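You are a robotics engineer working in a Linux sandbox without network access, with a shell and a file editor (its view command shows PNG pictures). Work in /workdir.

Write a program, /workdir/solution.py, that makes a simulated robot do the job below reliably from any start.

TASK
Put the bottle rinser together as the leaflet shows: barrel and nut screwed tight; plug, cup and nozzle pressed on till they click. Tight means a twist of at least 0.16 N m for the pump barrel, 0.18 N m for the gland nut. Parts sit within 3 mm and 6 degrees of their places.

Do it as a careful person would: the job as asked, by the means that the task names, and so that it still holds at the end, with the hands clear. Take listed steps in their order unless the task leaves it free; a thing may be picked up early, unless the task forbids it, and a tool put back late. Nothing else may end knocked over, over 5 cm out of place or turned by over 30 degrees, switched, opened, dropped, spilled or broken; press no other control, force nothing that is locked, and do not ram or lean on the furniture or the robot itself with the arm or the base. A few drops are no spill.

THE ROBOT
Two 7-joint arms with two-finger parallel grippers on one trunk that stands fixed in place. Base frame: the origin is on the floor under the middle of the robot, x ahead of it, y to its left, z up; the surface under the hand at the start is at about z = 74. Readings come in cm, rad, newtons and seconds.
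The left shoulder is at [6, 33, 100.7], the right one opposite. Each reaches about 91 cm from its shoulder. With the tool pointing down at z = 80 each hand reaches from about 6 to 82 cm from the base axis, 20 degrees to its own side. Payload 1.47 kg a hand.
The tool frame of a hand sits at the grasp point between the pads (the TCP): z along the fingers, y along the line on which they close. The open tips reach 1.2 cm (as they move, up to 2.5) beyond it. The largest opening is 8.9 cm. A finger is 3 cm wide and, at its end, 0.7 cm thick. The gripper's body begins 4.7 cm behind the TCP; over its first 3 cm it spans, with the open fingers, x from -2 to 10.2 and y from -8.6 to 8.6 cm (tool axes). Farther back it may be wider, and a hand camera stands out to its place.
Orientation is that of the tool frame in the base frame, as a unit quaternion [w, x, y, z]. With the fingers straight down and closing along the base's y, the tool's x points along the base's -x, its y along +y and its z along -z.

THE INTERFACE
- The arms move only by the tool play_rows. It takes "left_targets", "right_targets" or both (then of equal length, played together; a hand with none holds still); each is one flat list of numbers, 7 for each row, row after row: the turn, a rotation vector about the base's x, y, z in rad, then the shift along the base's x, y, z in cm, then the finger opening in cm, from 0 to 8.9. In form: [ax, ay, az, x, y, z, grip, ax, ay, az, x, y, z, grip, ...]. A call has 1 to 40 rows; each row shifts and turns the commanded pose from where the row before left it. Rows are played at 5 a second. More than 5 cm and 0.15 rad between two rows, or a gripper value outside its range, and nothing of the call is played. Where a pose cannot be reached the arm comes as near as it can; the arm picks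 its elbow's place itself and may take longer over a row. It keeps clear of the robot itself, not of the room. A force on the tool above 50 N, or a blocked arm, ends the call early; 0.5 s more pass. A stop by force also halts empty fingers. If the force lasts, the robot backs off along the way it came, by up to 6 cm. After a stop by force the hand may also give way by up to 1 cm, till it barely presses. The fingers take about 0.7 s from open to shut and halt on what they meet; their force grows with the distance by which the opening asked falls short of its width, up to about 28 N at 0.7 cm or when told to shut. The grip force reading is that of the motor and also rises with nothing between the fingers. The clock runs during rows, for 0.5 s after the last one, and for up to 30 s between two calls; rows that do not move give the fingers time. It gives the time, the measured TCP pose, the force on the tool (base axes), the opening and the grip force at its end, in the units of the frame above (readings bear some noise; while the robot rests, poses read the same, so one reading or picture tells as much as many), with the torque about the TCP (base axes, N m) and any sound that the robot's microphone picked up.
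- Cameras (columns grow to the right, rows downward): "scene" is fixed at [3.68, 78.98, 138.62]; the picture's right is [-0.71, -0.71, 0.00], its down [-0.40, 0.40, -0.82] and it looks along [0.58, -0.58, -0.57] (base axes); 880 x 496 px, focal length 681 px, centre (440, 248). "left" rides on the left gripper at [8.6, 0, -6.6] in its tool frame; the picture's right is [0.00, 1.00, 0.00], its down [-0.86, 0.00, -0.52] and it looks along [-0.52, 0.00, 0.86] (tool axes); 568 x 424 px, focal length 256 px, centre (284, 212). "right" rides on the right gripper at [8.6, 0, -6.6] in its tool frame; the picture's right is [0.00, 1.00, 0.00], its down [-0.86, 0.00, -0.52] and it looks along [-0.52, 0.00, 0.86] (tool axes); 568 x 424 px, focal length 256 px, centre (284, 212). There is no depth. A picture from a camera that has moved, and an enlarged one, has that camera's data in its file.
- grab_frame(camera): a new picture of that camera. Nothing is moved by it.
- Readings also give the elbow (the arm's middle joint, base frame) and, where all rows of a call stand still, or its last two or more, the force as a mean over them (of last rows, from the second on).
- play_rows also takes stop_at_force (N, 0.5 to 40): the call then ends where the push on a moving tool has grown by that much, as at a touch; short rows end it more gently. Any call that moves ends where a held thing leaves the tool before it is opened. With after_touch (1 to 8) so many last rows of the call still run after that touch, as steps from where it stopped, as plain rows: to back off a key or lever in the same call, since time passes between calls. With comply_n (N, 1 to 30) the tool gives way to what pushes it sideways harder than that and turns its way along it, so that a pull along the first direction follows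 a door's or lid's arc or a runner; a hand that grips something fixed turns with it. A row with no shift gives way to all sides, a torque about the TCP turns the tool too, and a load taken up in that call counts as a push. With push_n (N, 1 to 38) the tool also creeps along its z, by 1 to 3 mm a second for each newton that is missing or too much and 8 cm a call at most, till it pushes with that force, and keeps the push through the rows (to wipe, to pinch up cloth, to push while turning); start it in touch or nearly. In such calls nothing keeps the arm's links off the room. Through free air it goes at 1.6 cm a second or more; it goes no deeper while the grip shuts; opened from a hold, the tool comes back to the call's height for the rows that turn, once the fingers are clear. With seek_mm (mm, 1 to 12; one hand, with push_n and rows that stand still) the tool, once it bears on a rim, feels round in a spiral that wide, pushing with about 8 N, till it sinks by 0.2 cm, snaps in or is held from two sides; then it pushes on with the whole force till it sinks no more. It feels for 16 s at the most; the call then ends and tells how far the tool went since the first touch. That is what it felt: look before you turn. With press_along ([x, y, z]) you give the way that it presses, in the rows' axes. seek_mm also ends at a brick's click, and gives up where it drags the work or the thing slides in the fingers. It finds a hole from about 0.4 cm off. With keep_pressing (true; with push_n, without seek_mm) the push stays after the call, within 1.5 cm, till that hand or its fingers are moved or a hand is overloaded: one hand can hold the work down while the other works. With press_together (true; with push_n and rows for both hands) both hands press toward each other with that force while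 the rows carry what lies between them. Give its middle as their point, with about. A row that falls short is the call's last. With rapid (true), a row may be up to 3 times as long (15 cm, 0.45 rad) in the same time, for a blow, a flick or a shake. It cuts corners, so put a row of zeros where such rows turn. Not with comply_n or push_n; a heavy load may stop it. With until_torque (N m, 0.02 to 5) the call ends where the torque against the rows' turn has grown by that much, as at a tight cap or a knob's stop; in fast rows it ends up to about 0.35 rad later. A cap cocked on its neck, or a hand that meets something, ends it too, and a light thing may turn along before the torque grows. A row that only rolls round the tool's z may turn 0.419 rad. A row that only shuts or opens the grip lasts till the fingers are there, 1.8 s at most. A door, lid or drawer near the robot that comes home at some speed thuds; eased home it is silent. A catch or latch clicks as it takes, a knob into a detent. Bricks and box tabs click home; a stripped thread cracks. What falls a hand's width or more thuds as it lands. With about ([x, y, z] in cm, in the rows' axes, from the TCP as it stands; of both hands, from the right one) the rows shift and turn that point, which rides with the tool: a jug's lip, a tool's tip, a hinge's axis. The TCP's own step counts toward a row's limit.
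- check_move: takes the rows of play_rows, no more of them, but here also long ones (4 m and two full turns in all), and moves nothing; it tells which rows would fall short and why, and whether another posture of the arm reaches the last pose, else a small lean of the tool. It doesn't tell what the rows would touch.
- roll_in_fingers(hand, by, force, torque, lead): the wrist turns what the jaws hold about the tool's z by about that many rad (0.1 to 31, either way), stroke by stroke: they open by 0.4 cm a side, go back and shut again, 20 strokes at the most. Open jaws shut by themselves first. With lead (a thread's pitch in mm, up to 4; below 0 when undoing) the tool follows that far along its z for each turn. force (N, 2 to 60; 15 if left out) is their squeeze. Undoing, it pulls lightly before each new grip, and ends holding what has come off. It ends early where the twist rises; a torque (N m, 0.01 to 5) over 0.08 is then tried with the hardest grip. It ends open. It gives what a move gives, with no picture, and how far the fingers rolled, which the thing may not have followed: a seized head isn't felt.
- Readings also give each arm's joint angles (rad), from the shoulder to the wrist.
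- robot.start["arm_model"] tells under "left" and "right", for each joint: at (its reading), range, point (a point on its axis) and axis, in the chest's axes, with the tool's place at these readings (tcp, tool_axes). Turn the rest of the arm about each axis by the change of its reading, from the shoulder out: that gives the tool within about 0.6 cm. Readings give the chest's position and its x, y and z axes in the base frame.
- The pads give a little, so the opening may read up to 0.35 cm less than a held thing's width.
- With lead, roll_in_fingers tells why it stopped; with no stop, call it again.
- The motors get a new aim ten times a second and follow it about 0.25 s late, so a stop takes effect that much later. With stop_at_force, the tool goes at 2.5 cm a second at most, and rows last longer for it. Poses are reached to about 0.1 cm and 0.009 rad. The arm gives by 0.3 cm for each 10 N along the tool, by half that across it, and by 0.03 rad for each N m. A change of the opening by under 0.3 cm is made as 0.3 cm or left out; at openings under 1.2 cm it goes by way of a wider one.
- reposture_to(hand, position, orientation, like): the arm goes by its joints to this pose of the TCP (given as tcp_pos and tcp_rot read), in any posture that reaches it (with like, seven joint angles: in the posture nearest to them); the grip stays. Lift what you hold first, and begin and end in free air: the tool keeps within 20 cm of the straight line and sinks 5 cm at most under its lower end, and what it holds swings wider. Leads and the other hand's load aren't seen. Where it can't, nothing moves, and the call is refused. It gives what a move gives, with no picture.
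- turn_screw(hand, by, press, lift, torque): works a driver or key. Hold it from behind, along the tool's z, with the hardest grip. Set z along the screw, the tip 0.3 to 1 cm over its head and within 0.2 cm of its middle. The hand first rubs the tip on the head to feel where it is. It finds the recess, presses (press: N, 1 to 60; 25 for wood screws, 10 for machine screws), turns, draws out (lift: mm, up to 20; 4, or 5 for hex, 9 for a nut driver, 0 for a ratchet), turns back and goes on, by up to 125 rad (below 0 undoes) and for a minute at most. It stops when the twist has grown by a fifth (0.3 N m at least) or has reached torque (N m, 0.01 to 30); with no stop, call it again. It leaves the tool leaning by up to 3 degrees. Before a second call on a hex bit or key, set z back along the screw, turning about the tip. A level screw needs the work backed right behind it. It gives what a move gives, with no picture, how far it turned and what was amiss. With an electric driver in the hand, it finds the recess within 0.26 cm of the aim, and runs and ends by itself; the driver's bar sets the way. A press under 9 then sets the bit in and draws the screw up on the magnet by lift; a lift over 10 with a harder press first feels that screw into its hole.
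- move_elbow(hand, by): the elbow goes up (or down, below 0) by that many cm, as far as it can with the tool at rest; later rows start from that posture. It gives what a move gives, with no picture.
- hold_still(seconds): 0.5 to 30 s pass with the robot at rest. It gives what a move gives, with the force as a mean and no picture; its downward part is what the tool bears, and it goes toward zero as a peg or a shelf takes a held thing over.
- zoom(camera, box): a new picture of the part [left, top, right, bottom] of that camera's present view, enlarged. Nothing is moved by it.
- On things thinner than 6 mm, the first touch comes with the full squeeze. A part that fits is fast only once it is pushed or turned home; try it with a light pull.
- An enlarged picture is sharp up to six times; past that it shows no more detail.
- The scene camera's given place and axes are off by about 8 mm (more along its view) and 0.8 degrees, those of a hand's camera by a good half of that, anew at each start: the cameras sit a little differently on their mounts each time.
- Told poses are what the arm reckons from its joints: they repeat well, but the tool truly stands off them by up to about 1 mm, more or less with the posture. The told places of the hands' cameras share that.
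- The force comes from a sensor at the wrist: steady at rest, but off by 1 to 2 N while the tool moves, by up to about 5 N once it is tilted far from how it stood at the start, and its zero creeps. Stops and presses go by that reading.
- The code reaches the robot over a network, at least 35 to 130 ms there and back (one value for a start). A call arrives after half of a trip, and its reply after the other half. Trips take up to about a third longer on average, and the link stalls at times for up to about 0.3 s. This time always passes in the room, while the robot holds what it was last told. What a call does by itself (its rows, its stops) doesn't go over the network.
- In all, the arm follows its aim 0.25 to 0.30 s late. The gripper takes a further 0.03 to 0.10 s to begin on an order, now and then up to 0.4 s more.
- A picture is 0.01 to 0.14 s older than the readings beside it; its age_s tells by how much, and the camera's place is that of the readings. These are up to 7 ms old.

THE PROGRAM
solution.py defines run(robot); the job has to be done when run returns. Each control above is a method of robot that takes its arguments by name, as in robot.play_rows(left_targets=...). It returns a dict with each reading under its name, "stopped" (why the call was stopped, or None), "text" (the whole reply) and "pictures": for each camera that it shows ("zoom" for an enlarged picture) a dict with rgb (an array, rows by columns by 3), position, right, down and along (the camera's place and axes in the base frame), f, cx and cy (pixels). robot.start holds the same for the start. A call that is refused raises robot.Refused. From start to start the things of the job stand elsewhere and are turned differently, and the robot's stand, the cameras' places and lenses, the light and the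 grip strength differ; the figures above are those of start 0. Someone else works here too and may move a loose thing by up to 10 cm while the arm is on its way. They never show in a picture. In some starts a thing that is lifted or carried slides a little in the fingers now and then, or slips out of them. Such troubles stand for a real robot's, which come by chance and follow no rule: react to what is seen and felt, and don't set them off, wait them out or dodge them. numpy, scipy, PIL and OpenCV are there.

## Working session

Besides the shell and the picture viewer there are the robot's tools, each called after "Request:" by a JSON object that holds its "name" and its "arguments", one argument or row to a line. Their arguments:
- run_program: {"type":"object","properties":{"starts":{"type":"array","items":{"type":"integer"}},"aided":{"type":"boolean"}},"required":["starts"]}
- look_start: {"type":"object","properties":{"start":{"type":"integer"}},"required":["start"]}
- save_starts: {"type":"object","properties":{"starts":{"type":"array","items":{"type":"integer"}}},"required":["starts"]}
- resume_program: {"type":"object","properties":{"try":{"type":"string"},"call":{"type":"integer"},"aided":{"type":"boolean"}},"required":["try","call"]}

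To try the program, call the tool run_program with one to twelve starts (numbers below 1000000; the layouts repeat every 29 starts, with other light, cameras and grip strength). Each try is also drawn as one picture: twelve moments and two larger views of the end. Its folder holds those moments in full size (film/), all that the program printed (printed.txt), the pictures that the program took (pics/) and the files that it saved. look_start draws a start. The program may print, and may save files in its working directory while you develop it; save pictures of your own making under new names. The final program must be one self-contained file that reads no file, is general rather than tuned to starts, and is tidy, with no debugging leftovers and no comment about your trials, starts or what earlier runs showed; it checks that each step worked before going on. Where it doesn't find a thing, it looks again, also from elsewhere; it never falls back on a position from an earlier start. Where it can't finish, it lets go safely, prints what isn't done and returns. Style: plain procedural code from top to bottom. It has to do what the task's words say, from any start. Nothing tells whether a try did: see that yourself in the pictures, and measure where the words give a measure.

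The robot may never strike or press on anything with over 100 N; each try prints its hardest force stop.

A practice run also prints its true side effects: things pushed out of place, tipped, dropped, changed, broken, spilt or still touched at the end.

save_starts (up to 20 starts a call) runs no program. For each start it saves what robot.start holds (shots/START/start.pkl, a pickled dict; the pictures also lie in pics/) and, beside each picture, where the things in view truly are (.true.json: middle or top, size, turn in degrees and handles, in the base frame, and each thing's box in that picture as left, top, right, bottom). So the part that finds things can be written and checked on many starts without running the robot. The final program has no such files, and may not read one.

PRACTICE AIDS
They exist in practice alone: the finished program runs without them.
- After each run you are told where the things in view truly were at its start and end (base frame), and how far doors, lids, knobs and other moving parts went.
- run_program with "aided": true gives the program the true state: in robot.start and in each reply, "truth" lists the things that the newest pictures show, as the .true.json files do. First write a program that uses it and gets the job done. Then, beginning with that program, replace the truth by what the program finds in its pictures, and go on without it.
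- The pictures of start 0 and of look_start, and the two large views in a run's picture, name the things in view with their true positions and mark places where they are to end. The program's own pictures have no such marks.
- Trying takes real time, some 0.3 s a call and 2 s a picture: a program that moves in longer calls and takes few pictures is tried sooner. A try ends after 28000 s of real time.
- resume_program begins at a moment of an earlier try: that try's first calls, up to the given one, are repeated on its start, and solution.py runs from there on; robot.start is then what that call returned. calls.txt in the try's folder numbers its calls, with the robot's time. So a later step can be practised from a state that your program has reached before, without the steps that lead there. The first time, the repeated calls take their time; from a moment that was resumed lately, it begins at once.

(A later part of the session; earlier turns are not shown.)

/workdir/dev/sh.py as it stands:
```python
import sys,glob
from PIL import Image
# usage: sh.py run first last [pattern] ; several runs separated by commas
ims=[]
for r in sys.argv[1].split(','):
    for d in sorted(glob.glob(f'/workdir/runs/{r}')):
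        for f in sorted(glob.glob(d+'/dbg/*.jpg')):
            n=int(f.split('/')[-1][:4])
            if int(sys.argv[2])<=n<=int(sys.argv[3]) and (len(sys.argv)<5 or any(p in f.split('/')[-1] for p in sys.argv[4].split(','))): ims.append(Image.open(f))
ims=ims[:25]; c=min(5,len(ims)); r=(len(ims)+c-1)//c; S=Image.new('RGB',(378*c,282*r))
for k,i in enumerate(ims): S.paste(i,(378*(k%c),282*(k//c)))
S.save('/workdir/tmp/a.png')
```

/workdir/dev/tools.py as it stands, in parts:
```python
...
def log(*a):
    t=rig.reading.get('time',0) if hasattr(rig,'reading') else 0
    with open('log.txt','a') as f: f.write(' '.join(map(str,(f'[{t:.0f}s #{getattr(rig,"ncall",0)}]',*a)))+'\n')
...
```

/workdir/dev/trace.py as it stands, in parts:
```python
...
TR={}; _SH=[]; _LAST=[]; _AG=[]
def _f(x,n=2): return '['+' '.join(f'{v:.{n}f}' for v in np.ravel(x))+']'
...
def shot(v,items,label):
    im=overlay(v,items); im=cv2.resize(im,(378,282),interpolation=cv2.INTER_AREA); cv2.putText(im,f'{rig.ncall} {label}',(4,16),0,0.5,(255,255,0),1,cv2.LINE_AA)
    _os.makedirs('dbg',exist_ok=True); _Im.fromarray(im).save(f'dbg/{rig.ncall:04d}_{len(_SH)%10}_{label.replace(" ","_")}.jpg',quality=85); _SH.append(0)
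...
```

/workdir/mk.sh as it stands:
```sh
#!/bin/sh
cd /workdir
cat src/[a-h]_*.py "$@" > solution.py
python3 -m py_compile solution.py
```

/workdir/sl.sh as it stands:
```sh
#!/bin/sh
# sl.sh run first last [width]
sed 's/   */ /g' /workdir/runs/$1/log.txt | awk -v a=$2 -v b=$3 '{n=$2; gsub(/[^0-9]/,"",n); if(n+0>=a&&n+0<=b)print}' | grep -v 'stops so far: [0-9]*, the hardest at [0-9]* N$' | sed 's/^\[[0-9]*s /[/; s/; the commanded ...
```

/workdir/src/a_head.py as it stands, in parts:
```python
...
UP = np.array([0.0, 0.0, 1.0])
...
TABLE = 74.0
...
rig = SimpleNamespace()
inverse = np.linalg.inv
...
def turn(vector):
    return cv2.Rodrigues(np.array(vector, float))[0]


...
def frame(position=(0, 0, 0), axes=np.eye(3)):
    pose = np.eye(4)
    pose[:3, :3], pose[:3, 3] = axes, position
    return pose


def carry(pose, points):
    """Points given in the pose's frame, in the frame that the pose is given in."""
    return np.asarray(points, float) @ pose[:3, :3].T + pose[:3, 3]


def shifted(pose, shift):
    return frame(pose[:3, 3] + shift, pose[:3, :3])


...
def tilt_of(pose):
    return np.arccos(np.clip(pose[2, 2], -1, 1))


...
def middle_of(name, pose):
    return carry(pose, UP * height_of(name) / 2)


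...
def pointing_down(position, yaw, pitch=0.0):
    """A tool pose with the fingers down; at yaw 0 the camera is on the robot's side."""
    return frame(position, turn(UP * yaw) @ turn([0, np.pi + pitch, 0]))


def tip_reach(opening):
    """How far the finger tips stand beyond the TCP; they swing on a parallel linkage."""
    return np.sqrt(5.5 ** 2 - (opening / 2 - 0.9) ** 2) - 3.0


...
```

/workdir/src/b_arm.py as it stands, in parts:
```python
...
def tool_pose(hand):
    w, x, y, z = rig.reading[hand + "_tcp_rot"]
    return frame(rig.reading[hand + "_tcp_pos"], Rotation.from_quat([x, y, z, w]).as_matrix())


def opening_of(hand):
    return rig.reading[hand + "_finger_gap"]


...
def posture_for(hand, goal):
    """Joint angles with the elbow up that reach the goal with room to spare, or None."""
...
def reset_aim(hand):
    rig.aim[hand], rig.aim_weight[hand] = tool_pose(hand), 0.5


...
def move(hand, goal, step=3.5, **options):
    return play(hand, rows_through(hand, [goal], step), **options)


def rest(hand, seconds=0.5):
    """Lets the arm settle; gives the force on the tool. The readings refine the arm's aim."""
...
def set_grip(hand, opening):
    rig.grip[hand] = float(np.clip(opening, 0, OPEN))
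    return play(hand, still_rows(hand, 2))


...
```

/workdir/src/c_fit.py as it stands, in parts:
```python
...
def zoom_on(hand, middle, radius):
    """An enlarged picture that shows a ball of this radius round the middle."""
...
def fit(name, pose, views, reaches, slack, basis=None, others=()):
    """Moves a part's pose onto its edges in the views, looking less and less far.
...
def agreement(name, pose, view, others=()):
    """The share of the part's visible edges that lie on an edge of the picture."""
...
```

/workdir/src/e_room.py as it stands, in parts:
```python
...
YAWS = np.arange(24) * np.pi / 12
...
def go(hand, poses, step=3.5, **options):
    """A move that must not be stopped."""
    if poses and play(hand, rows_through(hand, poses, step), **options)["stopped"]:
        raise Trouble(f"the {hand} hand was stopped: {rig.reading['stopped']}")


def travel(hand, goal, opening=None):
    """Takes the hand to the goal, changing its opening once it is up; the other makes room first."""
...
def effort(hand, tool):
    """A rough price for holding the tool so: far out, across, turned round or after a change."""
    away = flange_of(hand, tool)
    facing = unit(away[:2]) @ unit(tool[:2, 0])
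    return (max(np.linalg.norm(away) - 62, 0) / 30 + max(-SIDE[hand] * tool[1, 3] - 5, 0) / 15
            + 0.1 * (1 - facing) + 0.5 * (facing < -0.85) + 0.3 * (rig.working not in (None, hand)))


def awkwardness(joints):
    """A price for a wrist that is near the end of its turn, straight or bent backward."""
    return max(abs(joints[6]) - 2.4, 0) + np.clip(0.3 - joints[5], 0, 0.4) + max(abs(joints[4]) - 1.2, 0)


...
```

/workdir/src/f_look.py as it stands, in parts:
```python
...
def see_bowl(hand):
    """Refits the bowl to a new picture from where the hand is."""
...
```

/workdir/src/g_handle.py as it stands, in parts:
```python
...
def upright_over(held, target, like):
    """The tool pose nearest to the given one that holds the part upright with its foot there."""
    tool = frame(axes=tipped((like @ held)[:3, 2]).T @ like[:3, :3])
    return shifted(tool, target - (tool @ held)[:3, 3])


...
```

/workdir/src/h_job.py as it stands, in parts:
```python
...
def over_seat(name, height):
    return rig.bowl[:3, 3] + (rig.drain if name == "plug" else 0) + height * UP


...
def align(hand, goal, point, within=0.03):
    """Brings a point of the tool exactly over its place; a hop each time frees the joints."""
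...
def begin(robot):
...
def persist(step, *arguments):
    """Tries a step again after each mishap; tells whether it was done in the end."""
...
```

```bash
cd /workdir; for s in 4 10 12; do grep -E '\] A ' runs/035_start$s/log.txt | cut -d']' -f2- | sed "s/^/$s/"; done | sort -k3,3 -k4,4 | cut -c1-150;  for s in 4 10 12; do grep -E '\] B |pushed' runs/035_start$s/log.txt | cut -d']' -f2- | sed "s/^/$s/"; done | cut -c1-190 | head -40
```

```text
10 A 2.8 -0.08 z-0.01 Fz 0.3 2.8 gap 3.49 ff 28.0 lift [-0.1 -0.1 3.9] 0 shake None None 0.2
10 A 2.8 -0.08 z-0.03 Fz 0.0 2.8 gap 3.49 ff 27.3 lift [-0.0 -0.0 3.9] 0 shake None None 0.1
12 A 2.8 -0.08 z0.00 Fz 0.0 3.1 gap 2.83 ff 1.2 lift [0.1 0.1 4.7] 0 shake None None 0.1
12 A 2.8 -0.08 z0.00 Fz 0.5 1.4 gap 2.89 ff 1.9 lift [0.0 0.1 4.7] 0 shake None None 0.0
4 A 2.8 -0.08 z0.01 Fz -0.2 3.4 gap 2.88 ff 1.8 lift [0.0 -0.0 4.6] 0 shake None None 0.2
10 A 2.8 0.1 z0.09 Fz 0.1 0.1 gap 3.49 ff 26.8 lift [0.0 -0.1 4.2] 0 shake None None 0.0
10 A 2.8 0.1 z0.10 Fz -0.0 0.1 gap 3.49 ff 27.1 lift [-0.1 0.0 4.1] 0 shake None None 0.0
12 A 2.8 0.1 z0.08 Fz -0.3 -0.2 gap 2.92 ff 0.9 lift [0.1 -0.0 4.8] 0 shake None None 0.0
12 A 2.8 0.1 z0.13 Fz -0.2 1.7 gap 2.83 ff 1.7 lift [-0.0 0.0 2.4] 0 shake [-0.1 -0.3 4.8] 0 0.1
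4 A 2.8 0.1 z0.13 Fz 0.1 0.4 gap 2.88 ff 1.6 lift [0.0 -0.0 4.8] 0 shake None None 0.1
4 A 2.8 0.1 z0.15 Fz -0.0 0.3 gap 2.68 ff 1.0 lift [0.0 -0.0 4.9] 0 shake None None 0.2
10 A 3.0 -0.08 z-0.01 Fz -0.3 2.6 gap 3.49 ff 16.8 lift [-0.0 0.0 4.1] 0 shake None None 0.0
10 A 3.0 -0.08 z-0.02 Fz -0.2 3.1 gap 3.49 ff 16.5 lift [-0.0 -0.0 3.9] 0 shake None None 0.0
12 A 3.0 -0.08 z-0.01 Fz -0.1 2.0 gap 3.05 ff 2.1 lift [-0.1 0.1 4.6] 0 shake None None 0.0
12 A 3.0 -0.08 z0.02 Fz 0.1 3.2 gap 2.92 ff 2.2 lift [0.1 -0.1 4.6] 0 shake None None 0.2
4 A 3.0 -0.08 z0.01 Fz 0.1 3.2 gap 2.88 ff 2.0 lift [0.1 0.1 4.6] 0 shake None None 0.2
4 A 3.0 -0.08 z0.02 Fz 0.0 2.8 gap 3.04 ff 1.7 lift [0.1 0.1 4.6] 0 shake None None 0.0
10 A 3.0 0.1 z0.13 Fz 0.2 0.2 gap 3.53 ff 22.3 lift [0.0 0.1 3.9] 0 shake None None 0.1
10 A 3.0 0.1 z0.14 Fz 0.0 0.0 gap 3.49 ff 16.8 lift [0.0 0.1 4.0] 0 shake None None 0.0
12 A 3.0 0.1 z0.12 Fz 0.0 0.3 gap 3.08 ff 1.6 lift [-0.0 0.0 4.9] 0 shake None None 0.0
12 A 3.0 0.1 z0.13 Fz 0.1 0.5 gap 3.08 ff 1.8 lift [-0.0 0.1 4.8] 0 shake None None 0.1
4 A 3.0 0.1 z0.13 Fz -0.1 0.5 gap 3.04 ff 0.9 lift [-0.0 0.0 4.8] 0 shake None None 0.0
4 A 3.0 0.1 z0.14 Fz -0.3 0.4 gap 3.04 ff 0.4 lift [0.1 0.1 4.9] 0 shake None None 0.0
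10 A 3.15 -0.08 z0.00 Fz -0.2 2.0 gap 3.49 ff 14.3 lift [0.0 0.0 3.9] 0 shake None None 0.0
10 A 3.15 -0.08 z0.00 Fz 0.1 0.1 gap 3.49 ff 13.5 lift [-0.0 0.0 4.1] 0 shake None None 0.0
12 A 3.15 -0.08 z-0.01 Fz -0.5 2.1 gap 3.24 ff 1.4 lift [-0.0 0.1 4.6] 0 shake None None 0.1
12 A 3.15 -0.08 z0.01 Fz 0.0 1.4 gap 3.21 ff 1.4 lift [0.0 0.2 4.7] 0 shake None None 0.0
4 A 3.15 -0.08 z0.00 Fz -0.1 2.9 gap 3.2 ff 2.0 lift [-0.0 0.1 4.6] 0 shake None None 0.1
10 A 3.15 0.1 z0.10 Fz -0.3 -0.2 gap 3.49 ff 12.1 lift [0.0 0.0 4.2] 0 shake None None 0.1
10 A 3.15 0.1 z0.19 Fz 0.3 0.2 gap 3.49 ff 14.3 lift [-0.1 -0.0 4.2] 0 shake None None 0.1
12 A 3.15 0.1 z0.10 Fz -0.4 -0.3 gap 3.0 ff 1.3 lift [0.1 -0.1 4.8] 0 shake None None 0.1
12 A 3.15 0.1 z0.11 Fz -0.3 -0.0 gap 3.24 ff 1.1 lift [0.0 -0.1 4.8] 0 shake None None 0.0
4 A 3.15 0.1 z0.08 Fz -0.1 0.1 gap 3.12 ff 0.7 lift [-0.0 -0.0 4.8] 0 shake None None 0.0
4 A 3.15 0.1 z0.10 Fz -0.3 -0.2 gap 3.16 ff 1.1 lift [0.0 -0.0 4.8] 0 shake None None 0.1
10 A 3.3 -0.08 z0.00 Fz -0.1 2.6 gap 3.49 ff 8.5 lift [-0.1 0.0 4.6] 0 shake None None 0.1
10 A 3.3 -0.08 z0.01 Fz 0.1 0.9 gap 3.49 ff 6.0 lift [0.2 0.1 4.3] 0 shake None None 0.0
12 A 3.3 -0.08 z0.00 Fz 0.4 3.0 gap 3.4 ff 1.9 lift [0.0 -0.0 4.6] 0 shake None None 0.1
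12 A 3.3 -0.08 z0.00 Fz 0.5 2.6 gap 3.32 ff 1.5 lift [-0.0 0.1 4.6] 0 shake None None 0.0
4 A 3.3 -0.08 z0.01 Fz -0.1 2.5 gap 3.36 ff 2.0 lift [0.2 0.0 4.5] 36 shake None None 0.2
4 A 3.3 -0.08 z0.01 Fz 0.9 3.1 gap 3.36 ff 2.0 lift [0.1 0.0 4.6] 0 shake None None 0.0
10 A 3.3 0.1 z0.11 Fz 0.2 0.2 gap 3.49 ff 8.8 lift [0.0 -0.0 4.3] 0 shake None None 0.1
10 A 3.3 0.1 z0.12 Fz 0.3 0.3 gap 3.49 ff 9.1 lift [-0.0 0.0 4.6] 0 shake None None 0.0
12 A 3.3 0.1 z0.06 Fz -0.2 0.1 gap 3.35 ff 1.9 lift [0.1 -0.0 4.8] 0 shake None None 0.1
12 A 3.3 0.1 z0.06 Fz 0.1 0.3 gap 3.32 ff 0.6 lift [-0.0 -0.0 2.5] 0 shake [-0.0 -0.1 4.9] 0 0.1
4 A 3.3 0.1 z0.07 Fz 0.2 0.6 gap 3.36 ff 1.9 lift [0.1 0.0 4.8] 0 shake None None 0.1
4 A 3.3 0.1 z0.13 Fz 0.1 0.3 gap 3.36 ff 1.3 lift [0.1 -0.1 4.8] 0 shake None None 0.0
10 A 3.42 -0.08 z-0.00 Fz -0.0 1.7 gap 3.49 ff 1.0 lift [0.1 0.0 2.2] 0 shake [-0.0 -0.0 2.2] 1 1.1
10 A 3.42 -0.08 z0.02 Fz 0.0 2.4 gap 3.49 ff 2.3 lift [-0.0 0.1 4.6] 0 shake None None 0.0
12 A 3.42 -0.08 z-0.00 Fz 0.2 2.4 gap 3.48 ff 1.3 lift [-0.0 0.0 2.2] 0 shake [-0.0 -0.1 2.2] 0 0.8
12 A 3.42 -0.08 z0.01 Fz 0.4 2.6 gap 3.48 ff 0.3 lift [0.0 0.0 2.2] 0 shake [-0.0 -0.0 2.2] 0 0.3
4 A 3.42 -0.08 z0.01 Fz -0.2 1.7 gap 3.48 ff 1.9 lift [0.1 0.1 2.2] 0 shake [0.1 0.1 4.7] 0 0.1
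10 A 3.42 0.1 z0.10 Fz 0.1 0.2 gap 3.49 ff 1.2 lift [-0.0 0.0 2.3] 1 shake [0.0 -0.0 2.3] 1 0.2
10 A 3.42 0.1 z0.11 Fz 0.3 0.3 gap 3.53 ff 2.1 lift [0.1 0.0 2.4] 2 shake [0.1 -0.1 4.8] 0 0.0
12 A 3.42 0.1 z0.03 Fz -0.1 -0.1 gap 3.48 ff 0.9 lift [-0.0 -0.0 2.2] 0 shake [-0.1 0.0 2.2] 0 0.2
12 A 3.42 0.1 z0.09 Fz 0.1 0.1 gap 3.48 ff 1.1 lift [0.0 0.0 2.3] 0 shake [-0.0 -0.0 2.3] 0 1.4
4 A 3.42 0.1 z0.10 Fz -0.0 -0.1 gap 3.48 ff 2.0 lift [0.1 0.0 2.3] 0 shake [0.1 -0.0 2.3] 0 2.3
4 A seal astray [49.4 27.6 75.2] 34
4 B (3.2, -0.05, 0.15, 'fast') not held 0.09487932263863896
4 B (3.35, -0.05, 0.03, 'slow') not held 0.1000337717645043
4 B (3.42, 0.2, 0.03, 'slow') not held 0.08105361753292578
4 B (3.2, -0.05, 0.5, 'fast') not held 0.09276438348297017
4 B (3.2, -0.05, 0.03, 'slow') not held 0.0958317161546229
4 B (3.3, 0.15, 0.03, 'slow') not held 0.08905138946590765
4 B (3.42, 0.15, 0.03, 'fast') not held 0.09254931506597804
4 B (3.2, -0.05, 0.15, 'fast') not held 0.08312772877356797
4 B (3.3, 0.15, 0.03, 'fast') not held 0.09498547862218679
4 B (3.2, -0.05, 0.03, 'slow') not held 0.09489008972735101
4 B (3.2, -0.05, 0.15, 'fast') not held 0.0822616831704549
4 B (3.3, 0.15, 0.03, 'fast') not held 0.09290601273382273
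4 B (3.42, 0.15, 0.03, 'fast') not held 0.09078152480818545
4 B (3.3, 0.15, 0.03, 'slow') not held 0.09430156030479357
4 B (3.2, -0.05, 0.5, 'fast') not held 0.09139949499057062
4 B (3.42, 0.2, 0.03, 'slow') not held 0.09147868612156748
4 B (3.35, -0.05, 0.03, 'slow') not held 0.07522726341322025
4 B (3.42, 0.15, 0.03, 'fast') not held 0.08666255120834486
4 B (3.42, 0.2, 0.03, 'slow') not held 0.08884429230241035
4 B (3.2, -0.05, 0.5, 'fast') not held 0.08182636046914821
4 B (3.35, -0.05, 0.03, 'slow') not held 0.08622428901669195
4 B (3.3, 0.15, 0.03, 'slow') not held 0.08510407014315528
4 B (3.2, -0.05, 0.03, 'slow') not held 0.07595764044240548
4 B (3.2, -0.05, 0.15, 'fast') not held 0.08030247841740384
10 B (3.2, -0.05, 0.15, 'fast') not held 0.08211429001761776
10 B (3.35, -0.05, 0.03, 'slow') not held 0.09136147277983318
10 B (3.2, -0.05, 0.15, 'fast') not held 0.09493523883423614
10 B (3.2, -0.05, 0.03, 'slow') not held 0.09254795859312392
10 B (3.2, -0.05, 0.5, 'fast') not held 0.09544085153102089
10 B (3.3, 0.15, 0.03, 'slow') not held 0.09210058378585852
10 B (3.42, 0.15, 0.03, 'fast') not held 0.10274500984528458
10 B (3.42, 0.2, 0.03, 'slow') not held 0.09360534810664865
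10 B (3.3, 0.15, 0.03, 'fast') not held 0.08933491772768197
10 B (3.3, 0.15, 0.03, 'fast') not held 0.09010115298263485
10 B (3.42, 0.15, 0.03, 'fast') not held 0.09979301925965042
10 B (3.35, -0.05, 0.03, 'slow') not held 0.0909198890109268
10 B (3.42, 0.2, 0.03, 'slow') not held 0.10334555173215508
10 B (3.2, -0.05, 0.03, 'slow') not held 0.07436520687239276
10 B (3.3, 0.15, 0.03, 'slow') not held 0.0954293724817661
10 B (3.2, -0.05, 0.5, 'fast') not held 0.08197486887748655
```

```bash
cd /workdir && cat > dev/x3.py <<'EOF'

def _truth(hand,at,r=3.5):
    TR.pop('seal',None); v=zoom_on(hand,at,r); t=TR.get('seal'); return (v,np.array(t['centre']),t['tilt']) if t else (v,None,None)
def _where(hand,c):
    for p in (c,rig.bowl[:3,3],[45,15,75],[50,35,75]):
        travel(hand,pointing_down([p[0],p[1],90],1.0)); rest(hand); v,c2,t=_truth(hand,np.array(p,float),30)
        if c2 is not None: return c2,t
def _wall(p,depth): return frame([-1.5,0,tip_reach(0.7)],pointing_down((0,0,0),0,p)[:3,:3].T)@frame([0,-1.45,depth-0.5])
def _outer(depth): return frame([0,0,tip_reach(3.5)],pointing_down((0,0,0),0)[:3,:3].T)@frame([0,0,depth-0.5])
def _pick(hand,c,held,wide,squeeze):
    tools=[frame(c-0.25*UP,turn(UP*y))@inverse(held) for y in YAWS]
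    tool=min((t for t in tools if posture_for(hand,t) is not None),key=lambda t:awkwardness(posture_for(hand,t))+abs(posture_for(hand,t)[6])*0.1+effort(hand,t))
    travel(hand,shifted(tool,UP*3),wide); align(hand,shifted(tool,UP*2.2),held[:3,3],0.06); f0=rest(hand)
    go(hand,[shifted(rig.aim[hand],UP*(tool-rig.aim[hand])[2,3])],0.5); f1=rest(hand)
    set_grip(hand,squeeze); m=f'Fz {f1[2]-f0[2]:.1f} gap {opening_of(hand)} ff {rig.reading[hand+"_finger_force"]}'
    move(hand,shifted(rig.aim[hand],2.5*UP),0.6); rest(hand); return m
def _held(hand,held):
    v,c,t=_truth(hand,(tool_pose(hand)@held)[:3,3],2.6)
    return c is not None and np.linalg.norm(c-middle_of('seal',tool_pose(hand)@held))<1.0,c,t,v
def run(robot):
  try:
    begin(robot); persist(get_ready); persist(set_up_bowl,'bowl')
    hand='left'; c=rig.loose.pop('seal')[:3,3].copy(); rng=np.random.default_rng(int(abs(c[0])*100))
    spot=rig.bowl[:3,3]+[2,17,0]; peg=carry(rig.boards['grid board'],[-10.85,-5,0])
    V=[('wall',0.7,0.45,0),('wall',0.6,0.3,0),('wall',0.7,0.3,0),('wall',0.6,0.42,0.3),('outer',0,0.28,3.42),('wall',0.7,0.45,0),('outer',0,0.45,0)]; k=0
    while rig.reading['time']<1350:
      try:
        c,t=_where(hand,c); onboss=np.linalg.norm((c-rig.bowl[:3,3])[:2])<1
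        if onboss and c[2]>75.8:
            tool=pointing_down(over_seat('seal',1.85+tip_reach(2.6)),rng.uniform(0,1.5)); travel(hand,shifted(tool,4*UP),2.6); move(hand,tool,0.4,stop_at_force=6); rest(hand); go(hand,[shifted(tool,4*UP)]); continue
        if onboss or t>5 or np.linalg.norm((c-peg)[:2])<0.5 or np.linalg.norm((c-rig.bowl[:3,3])[:2])<12:
            held=_outer(0.5); m=_pick(hand,c,held,4.6,3.42); ok=_held(hand,held)[0]; ok2=None
            if ok:
                g=upright_over(held,spot+0.05*UP,rig.aim[hand]); travel(hand,shifted(g,UP*1.5)); rest(hand); ok2=_held(hand,held)[0]; go(hand,[g],0.5); set_grip(hand,4.6); c=spot
            log('MOVE','boss' if onboss else t,m,ok,ok2); move(hand,shifted(rig.aim[hand],3*UP)); continue
        kind,p,depth,sq=q=V[k%len(V)]; k+=1
        held=_wall(p,depth) if kind=='wall' else _outer(depth)
        m=_pick(hand,c,held,1.6 if kind=='wall' else 4.6,sq); ok,c1,t1,v=_held(hand,held); shot(v,[('seal',v.tool@held)],f'lift {q}')
        if not ok: log('B',q,m,'lost at lift',c1,t1); continue
        travel(hand,upright_over(held,over_seat('seal',8.2),rig.aim[hand])); rest(hand); ok,c1,t1,v=_held(hand,held)
        if not ok: log('B',q,m,'lost on the way'); continue
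        pose=fit('seal',v.tool@held,[v],(0.2,0.1,0.05,0.03),(0.2,0.1,0.1,0.05,0.05,1e-4)); ag=agreement('seal',pose,v); shot(v,[('seal',pose)],f'over {q}')
        h=inverse(v.tool)@pose; see_bowl(hand); d=middle_of('seal',pose)-middle_of('seal',v.tool@held)
        goal=upright_over(h,over_seat('seal',3.6),rig.aim[hand])
        tip=min(carry(goal,[(x,y,tip_reach(0.7 if kind=='wall' else 3.5)) for x in (-1.5,1.5) for y in (-0.7,0.7)])[:,2]); goal=shifted(goal,UP*(TABLE+3.85-tip))
        go(hand,[goal],1.5); align(hand,goal,h[:3,3]); f0=rest(hand)
        move(hand,shifted(rig.aim[hand],UP*-0.57),0.2); f1=rest(hand); v,c3,t3=_truth(hand,over_seat('seal',3)); shot(v,[],f'low {q}')
        foot=(tool_pose(hand)@h)[:3,3]-rig.bowl[:3,3]
        set_grip(hand,1.5 if kind=='wall' else 5); go(hand,[shifted(rig.aim[hand],4*UP)],1.5); rest(hand)
        v,c,t2=_truth(hand,over_seat('seal',2),5); shot(v,[],f'rel {q}')
        log('B',q,m,f'tilt {t1} fit {np.degrees(tilt_of(pose)):.0f}',_f(d),f'{ag:.2f} foot',_f(foot),'dF',_f(f1-f0,1),'before',_f(c3-rig.bowl[:3,3],1),t3,'after',_f(c-rig.bowl[:3,3],1),t2)
      except Trouble as e: log('!!',e); reset_aim(hand); move(hand,shifted(rig.aim[hand],5*UP))
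  except Exception: log('CRASH',_tb.format_exc()); raise
  log('END')
EOF
./mk.sh dev/tools.py dev/trace.py dev/x3.py
```

```text
(no output)
```

Request:
{"name": "run_program", "arguments": {
  "starts": [4,10,12],
  "aided": true
}}

```text
start 4: the program ran to its end; ended at 1350 s after 1030 calls; force stops 0; side effects: none; picture: runs/036_start4/film.png
truly, at the start (base frame, cm): rinser bowl middle [55.1, 4.3, 77.0], turned -93.0 degrees; strainer ring middle [48.4, 43.9, 75.7], turned 147.0 degrees; seal ring middle [50.4, 27.1, 75.2], turned -151.0 degrees; valve ball middle [50.2, -26.1, 75.7], turned -141.0 degrees; spring middle [50.6, -19.9, 77.2], turned 161.0 degrees; plunger middle [73.3, -19.8, 79.7], turned 91.0 degrees; guide bush middle [59.1, -8.9, 76.1], turned -23.0 degrees; drip grid middle [68.5, 31.5, 76.2], turned 90.0 degrees; drain plug middle [61.4, -14.9, 76.2], turned 11.0 degrees; pump barrel middle [76.1, -7.9, 78.7], turned -120.0 degrees; gland nut middle [56.9, -27.4, 75.8], turned -88.0 degrees; bottle cup middle [74.5, -30.8, 76.8], turned 54.0 degrees; spray nozzle middle [54.3, -16.2, 76.3], turned -96.0 degrees; pump board middle [63.3, -19.9, 75.2], turned -89.0 degrees; grid board middle [64.0, 31.5, 74.8], turned -90.0 degrees; muslin middle [35.0, -63.3, 75.9], its own corners [[25.5, -67.3, 74.1], [29.8, -60.0, 74.1], [40.3, -60.8, 74.1], [34.4, -70.4, 74.2]], 23% lying open
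truly, at the end (base frame, cm): rinser bowl middle [36.7, 2.6, 77.0], turned -82.0 degrees; strainer ring middle [48.5, 44.0, 75.7], turned 149.0 degrees; seal ring middle [36.4, 7.2, 75.0], turned -110.0 degrees; valve ball middle [50.2, -26.1, 75.7], turned -141.0 degrees; spring middle [50.6, -19.9, 77.2], turned 161.0 degrees; plunger middle [73.3, -19.8, 79.7], turned 91.0 degrees; guide bush middle [59.1, -8.9, 76.1], turned -23.0 degrees; drip grid middle [68.6, 31.7, 76.2], turned 90.0 degrees; drain plug middle [61.4, -14.9, 76.2], turned 11.0 degrees; pump barrel middle [76.1, -7.9, 78.7], turned -120.0 degrees; gland nut middle [56.9, -27.4, 75.8], turned -88.0 degrees; bottle cup middle [74.5, -30.8, 76.8], turned 54.0 degrees; spray nozzle middle [54.3, -16.2, 76.3], turned -96.0 degrees; muslin middle [35.0, -63.3, 75.9], its own corners [[25.5, -67.3, 74.1], [29.8, -60.0, 74.1], [40.3, -60.8, 74.1], [34.4, -70.4, 74.2]], 23% lying open; grid board middle [64.1, 31.7, 74.8], turned -90.0 degrees; pump board middle [63.3, -19.9, 75.2], turned -89.0 degrees
the left hand was stopped: stopped in row 3 (left hand): the held thing left the tool; the commanded pose is now the measured one

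start 10: the program crashed; ended at 293 s after 200 calls; force stops 0; side effects: none; picture: runs/036_start10/film.png
truly, at the start (base frame, cm): rinser bowl middle [62.5, 6.7, 77.0], turned 103.0 degrees; strainer ring middle [44.9, 36.3, 75.2], turned 151.0 degrees; seal ring middle [53.2, 26.5, 75.2], turned 90.0 degrees; valve ball middle [60.2, -35.5, 74.7], turned 160.0 degrees; spring middle [59.2, -9.4, 77.2], turned -67.0 degrees; plunger middle [73.5, -19.0, 79.7], turned 90.0 degrees; guide bush middle [58.7, -16.8, 76.1], turned -169.0 degrees; drip grid middle [68.5, 31.5, 76.2], turned 90.0 degrees; drain plug middle [52.7, -18.8, 76.3], turned -175.0 degrees; pump barrel middle [77.0, -8.4, 78.7], turned -175.0 degrees; gland nut middle [65.8, -32.2, 75.6], turned 129.0 degrees; bottle cup middle [77.2, -28.6, 76.8], turned -35.0 degrees; spray nozzle middle [62.4, -22.4, 76.3], turned -89.0 degrees; pump board middle [63.5, -19.0, 75.2], turned -90.0 degrees
truly, at the end (base frame, cm): 
Traceback (most recent call last):
  File "solution.py", line 2127, in run
    c,t=_where(hand,c); onboss=np.linalg.norm((c-rig.bowl[:3,3])[:2])<1
    ^^^
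TypeError: cannot unpack non-iterable NoneType object

start 12: the program ran to its end; ended at 1358 s after 1016 calls; force stops 14, the hardest at 50 N; side effects: none; picture: runs/036_start12/film.png
truly, at the start (base frame, cm): rinser bowl middle [56.5, 17.7, 77.0], turned 179.0 degrees; strainer ring middle [48.5, 52.7, 75.8], turned 53.0 degrees; seal ring middle [55.3, 32.5, 75.2], turned -59.0 degrees; valve ball middle [59.4, -10.7, 75.7], turned 130.0 degrees; spring middle [47.0, -11.0, 75.0], turned -85.0 degrees; plunger middle [73.5, -9.0, 79.7], turned 90.0 degrees; guide bush middle [65.6, -6.1, 76.1], turned -17.0 degrees; drip grid middle [68.0, 48.9, 76.2], turned -95.0 degrees; drain plug middle [54.6, -5.1, 76.2], turned -60.0 degrees; pump barrel middle [72.7, -4.3, 78.7], turned -53.0 degrees; gland nut middle [61.2, -19.4, 75.8], turned -123.0 degrees; bottle cup middle [78.5, -18.2, 75.8], turned -44.0 degrees; spray nozzle middle [51.3, -16.7, 76.3], turned 86.0 degrees; pump board middle [63.5, -9.0, 75.2], turned -90.0 degrees; blue glass cloth middle [52.6, -55.7, 76.0], its own corners [[52.3, -56.0, 74.1], [57.0, -44.0, 75.8], [57.8, -48.5, 77.1], [42.7, -61.3, 74.1]], 22% lying open; muslin middle [35.0, -53.3, 75.9], its own corners [[25.5, -57.3, 74.1], [29.8, -50.0, 74.1], [40.3, -50.8, 74.1], [34.4, -60.4, 74.2]], 23% lying open
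truly, at the end (base frame, cm): rinser bowl middle [29.2, 1.3, 77.0], turned 153.0 degrees; strainer ring middle [48.5, 52.7, 75.8], turned 53.0 degrees; seal ring middle [25.4, 2.2, 75.0], turned -100.0 degrees; valve ball middle [59.4, -10.7, 75.7], turned 130.0 degrees; spring middle [47.0, -11.0, 75.0], turned -85.0 degrees; plunger middle [73.5, -9.0, 79.7], turned 90.0 degrees; guide bush middle [65.6, -6.1, 76.1], turned -17.0 degrees; drip grid middle [68.0, 48.9, 76.2], turned -95.0 degrees; drain plug middle [54.6, -5.1, 76.2], turned -60.0 degrees; pump barrel middle [72.7, -4.3, 78.7], turned -53.0 degrees; gland nut middle [61.2, -19.4, 75.8], turned -123.0 degrees; bottle cup middle [78.5, -18.2, 75.8], turned -44.0 degrees; spray nozzle middle [51.3, -16.7, 76.3], turned 86.0 degrees; muslin middle [35.0, -53.3, 75.9], its own corners [[25.5, -57.3, 74.1], [29.8, -50.0, 74.1], [40.3, -50.8, 74.1], [34.4, -60.4, 74.2]], 23% lying open; blue glass cloth middle [52.6, -55.7, 76.0], its own corners [[52.3, -56.0, 74.1], [57.0, -44.0, 75.8], [57.8, -48.5, 77.1], [42.7, -61.3, 74.1]], 22% lying open; pump board middle [63.5, -9.0, 75.2], turned -90.0 degrees
```

```bash
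cd /workdir; for s in 4 10 12; do echo "## $s"; grep -E '\] (B|MOVE|!!)' runs/036_start$s/log.txt | cut -c1-215 | head -36; done
```

```text
## 4
[122s #74] !! the left hand was stopped: stopped in row 3 (left hand): the held thing left the tool; the commanded pose is now the measured one
[296s #194] B ('wall', 0.7, 0.45, 0) Fz 9.3 gap 0.0 ff 22.0 lost at lift [50.6 27.  75.2] 0
[326s #212] B ('wall', 0.6, 0.3, 0) Fz 7.6 gap 0.0 ff 21.8 lost at lift [50.6 26.8 75.2] 0
[354s #228] B ('wall', 0.7, 0.3, 0) Fz 5.8 gap 0.48 ff 26.1 lost at lift [50.5 26.2 75.2] 0
[399s #265] B ('wall', 0.6, 0.42, 0.3) Fz 0.0 gap 0.56 ff 26.9 tilt 2 fit 1 [0.04 -0.02 0.02] 0.58 foot [-0.01 0.03 3.22] dF [-0.1 0.1 -0.2] before [-0.0 -0.0 3.5] 0 after [0.1 -0.0 1.6] 0
[427s #287] MOVE boss Fz 0.2 gap 3.48 ff 1.8 True False
[447s #303] B ('outer', 0, 0.28, 3.42) Fz 0.0 gap 3.44 ff 0.9 lost at lift [37.6 18.2 74.2] 0
[489s #338] B ('wall', 0.7, 0.45, 0) Fz 6.7 gap 0.56 ff 27.0 tilt 1 fit 1 [-0.02 0.02 0.00] 0.66 foot [-0.00 -0.01 3.23] dF [-0.0 -0.2 -0.1] before [-0.0 -0.0 3.5] 1 after [0.1 -0.0 1.6] 0
[523s #362] MOVE boss Fz 0.2 gap 3.48 ff 2.5 True False
[544s #379] MOVE 0 Fz 12.5 gap 3.64 ff 6.1 False None
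[565s #395] MOVE 0 Fz 12.2 gap 3.64 ff 5.4 False None
[586s #411] MOVE 0 Fz 13.8 gap 3.44 ff 0.8 False None
[606s #427] MOVE 0 Fz 12.8 gap 3.6 ff 5.0 False None
[626s #443] MOVE 0 Fz 15.7 gap 3.44 ff 0.3 False None
[645s #459] MOVE 0 Fz 12.8 gap 3.64 ff 5.7 False None
[668s #477] MOVE 0 Fz 11.2 gap 3.6 ff 5.0 False None
[687s #493] MOVE 0 Fz 12.8 gap 3.36 ff 0.6 False None
[707s #509] MOVE 0 Fz 10.3 gap 3.56 ff 4.5 False None
[727s #525] MOVE 0 Fz 12.5 gap 3.6 ff 5.7 False None
[748s #543] MOVE 0 Fz 11.9 gap 3.56 ff 5.1 False None
[768s #559] MOVE 0 Fz 12.7 gap 3.6 ff 5.6 False None
[788s #575] MOVE 0 Fz 12.8 gap 3.56 ff 5.5 False None
[810s #593] MOVE 0 Fz 12.0 gap 3.56 ff 4.9 False None
[830s #609] MOVE 0 Fz 12.3 gap 3.64 ff 5.5 False None
[850s #625] MOVE 0 Fz 11.3 gap 3.56 ff 6.2 False None
[870s #641] MOVE 0 Fz 13.0 gap 3.6 ff 6.2 False None
[892s #659] MOVE 0 Fz 12.5 gap 3.56 ff 5.8 False None
[911s #675] MOVE 0 Fz 13.2 gap 3.6 ff 5.8 False None
[931s #691] MOVE 0 Fz 12.7 gap 3.6 ff 6.3 False None
[953s #709] MOVE 0 Fz 13.8 gap 3.4 ff 0.3 False None
[975s #727] MOVE 0 Fz 12.1 gap 3.56 ff 5.6 False None
[995s #743] MOVE 0 Fz 13.0 gap 3.6 ff 4.9 False None
[1015s #759] MOVE 0 Fz 11.7 gap 3.64 ff 5.5 False None
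[1036s #775] MOVE 0 Fz 12.2 gap 3.64 ff 5.1 False None
[1055s #791] MOVE 0 Fz 12.7 gap 3.6 ff 6.6 False None
[1075s #807] MOVE 0 Fz 12.1 gap 3.56 ff 4.9 False None
## 10
[234s #152] MOVE 0 Fz -0.2 gap 3.49 ff 2.2 True False
[252s #166] MOVE 180 Fz -0.0 gap 3.44 ff 0.7 False None
[278s #187] MOVE 180 Fz 0.0 gap 3.49 ff 1.4 True True
## 12
[252s #164] B ('wall', 0.7, 0.45, 0) Fz 2.4 gap 0.65 ff 27.4 tilt 2 fit 1 [-0.03 0.01 0.06] 0.68 foot [-0.00 -0.00 3.25] dF [-0.3 0.0 0.0] before [-0.0 -0.0 3.5] 1 after [-0.1 0.1 1.6] 0
[280s #183] MOVE boss Fz 0.2 gap 3.48 ff 2.0 False None
[301s #199] MOVE boss Fz -0.1 gap 3.48 ff 2.2 False None
[330s #222] MOVE boss Fz 0.9 gap 3.48 ff 2.3 True False
[359s #244] MOVE boss Fz -0.1 gap 3.48 ff 2.2 True False
[376s #256] !! the left hand was stopped: stopped in row 5 (left hand): the force on the tool passed its limit at 50 N (the readings are from after the stop); the commanded pose is now the measured one
[404s #278] MOVE 180 Fz 6.5 gap 3.59 ff 7.0 False None
[422s #291] !! the left hand was stopped: stopped in row 5 (left hand): the force on the tool passed its limit at 50 N (the readings are from after the stop); the commanded pose is now the measured one
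[437s #302] !! the left hand was stopped: stopped in row 5 (left hand): the force on the tool passed its limit at 50 N (the readings are from after the stop); the commanded pose is now the measured one
[455s #315] !! the left hand was stopped: stopped in row 5 (left hand): the force on the tool passed its limit at 50 N (the readings are from after the stop); the commanded pose is now the measured one
[471s #326] !! the left hand was stopped: stopped in row 5 (left hand): the force on the tool passed its limit at 50 N (the readings are from after the stop); the commanded pose is now the measured one
[487s #337] !! the left hand was stopped: stopped in row 5 (left hand): the force on the tool passed its limit at 50 N (the readings are from after the stop); the commanded pose is now the measured one
[505s #350] !! the left hand was stopped: stopped in row 5 (left hand): the force on the tool passed its limit at 50 N (the readings are from after the stop); the commanded pose is now the measured one
[528s #368] MOVE 180 Fz 33.6 gap 3.67 ff 7.2 False None
[550s #384] MOVE 180 Fz 32.9 gap 3.67 ff 6.6 False None
[571s #400] MOVE 180 Fz 15.6 gap 3.51 ff 0.0 False None
[587s #411] !! the left hand was stopped: stopped in row 5 (left hand): the force on the tool passed its limit at 50 N (the readings are from after the stop); the commanded pose is now the measured one
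[607s #427] MOVE 180 Fz 13.1 gap 3.51 ff 2.3 False None
[625s #440] !! the left hand was stopped: stopped in row 5 (left hand): the force on the tool passed its limit at 50 N (the readings are from after the stop); the commanded pose is now the measured one
[656s #460] MOVE 180 Fz 8.6 gap 3.83 ff 5.8 False None
[682s #480] MOVE 180 Fz 6.9 gap 3.75 ff 4.0 False None
[706s #496] MOVE 180 Fz 7.7 gap 3.81 ff 3.3 False None
[732s #512] MOVE 180 Fz 20.8 gap 4.0 ff 10.0 False None
[756s #532] MOVE 180 Fz 33.8 gap 3.73 ff 7.1 False None
[776s #548] MOVE 180 Fz 33.5 gap 3.73 ff 7.7 False None
[791s #559] !! the left hand was stopped: stopped in row 5 (left hand): the force on the tool passed its limit at 50 N (the readings are from after the stop); the commanded pose is now the measured one
[807s #572] !! the left hand was stopped: stopped in row 5 (left hand): the force on the tool passed its limit at 50 N (the readings are from after the stop); the commanded pose is now the measured one
[822s #583] !! the left hand was stopped: stopped in row 4 (left hand): the force on the tool passed its limit at 50 N (the readings are from after the stop); the commanded pose is now the measured one
[838s #596] !! the left hand was stopped: stopped in row 4 (left hand): the force on the tool passed its limit at 50 N (the readings are from after the stop); the commanded pose is now the measured one
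[857s #611] !! the left hand was stopped: stopped in row 5 (left hand): the force on the tool passed its limit at 50 N (the readings are from after the stop); the commanded pose is now the measured one
[876s #626] MOVE 177 Fz 0.1 gap 3.43 ff 0.0 False None
[896s #641] MOVE 180 Fz 1.6 gap 3.59 ff 3.5 False None
[916s #657] MOVE 180 Fz 0.1 gap 3.59 ff 3.6 False None
[936s #673] MOVE 180 Fz 13.0 gap 3.59 ff 4.6 False None
[956s #689] MOVE 180 Fz 12.4 gap 3.56 ff 3.0 False None
[976s #705] MOVE 180 Fz 12.7 gap 3.51 ff 4.5 False None
```

```bash
cd /workdir && python3 dev/sh.py '036_start4,036_start12' 150 340 lift,over,low,rel; ./sl.sh 036_start10 135 200
```

```text
[#147]  left {} [38.03 18.07 85.52] heard: thud
[#152] MOVE 0 Fz -0.2 gap 3.49 ff 2.2 True False
[#166] MOVE 180 Fz -0.0 gap 3.44 ff 0.7 False None
[#187] MOVE 180 Fz 0.0 gap 3.49 ff 1.4 True True
[#200] CRASH Traceback (most recent call last):
```

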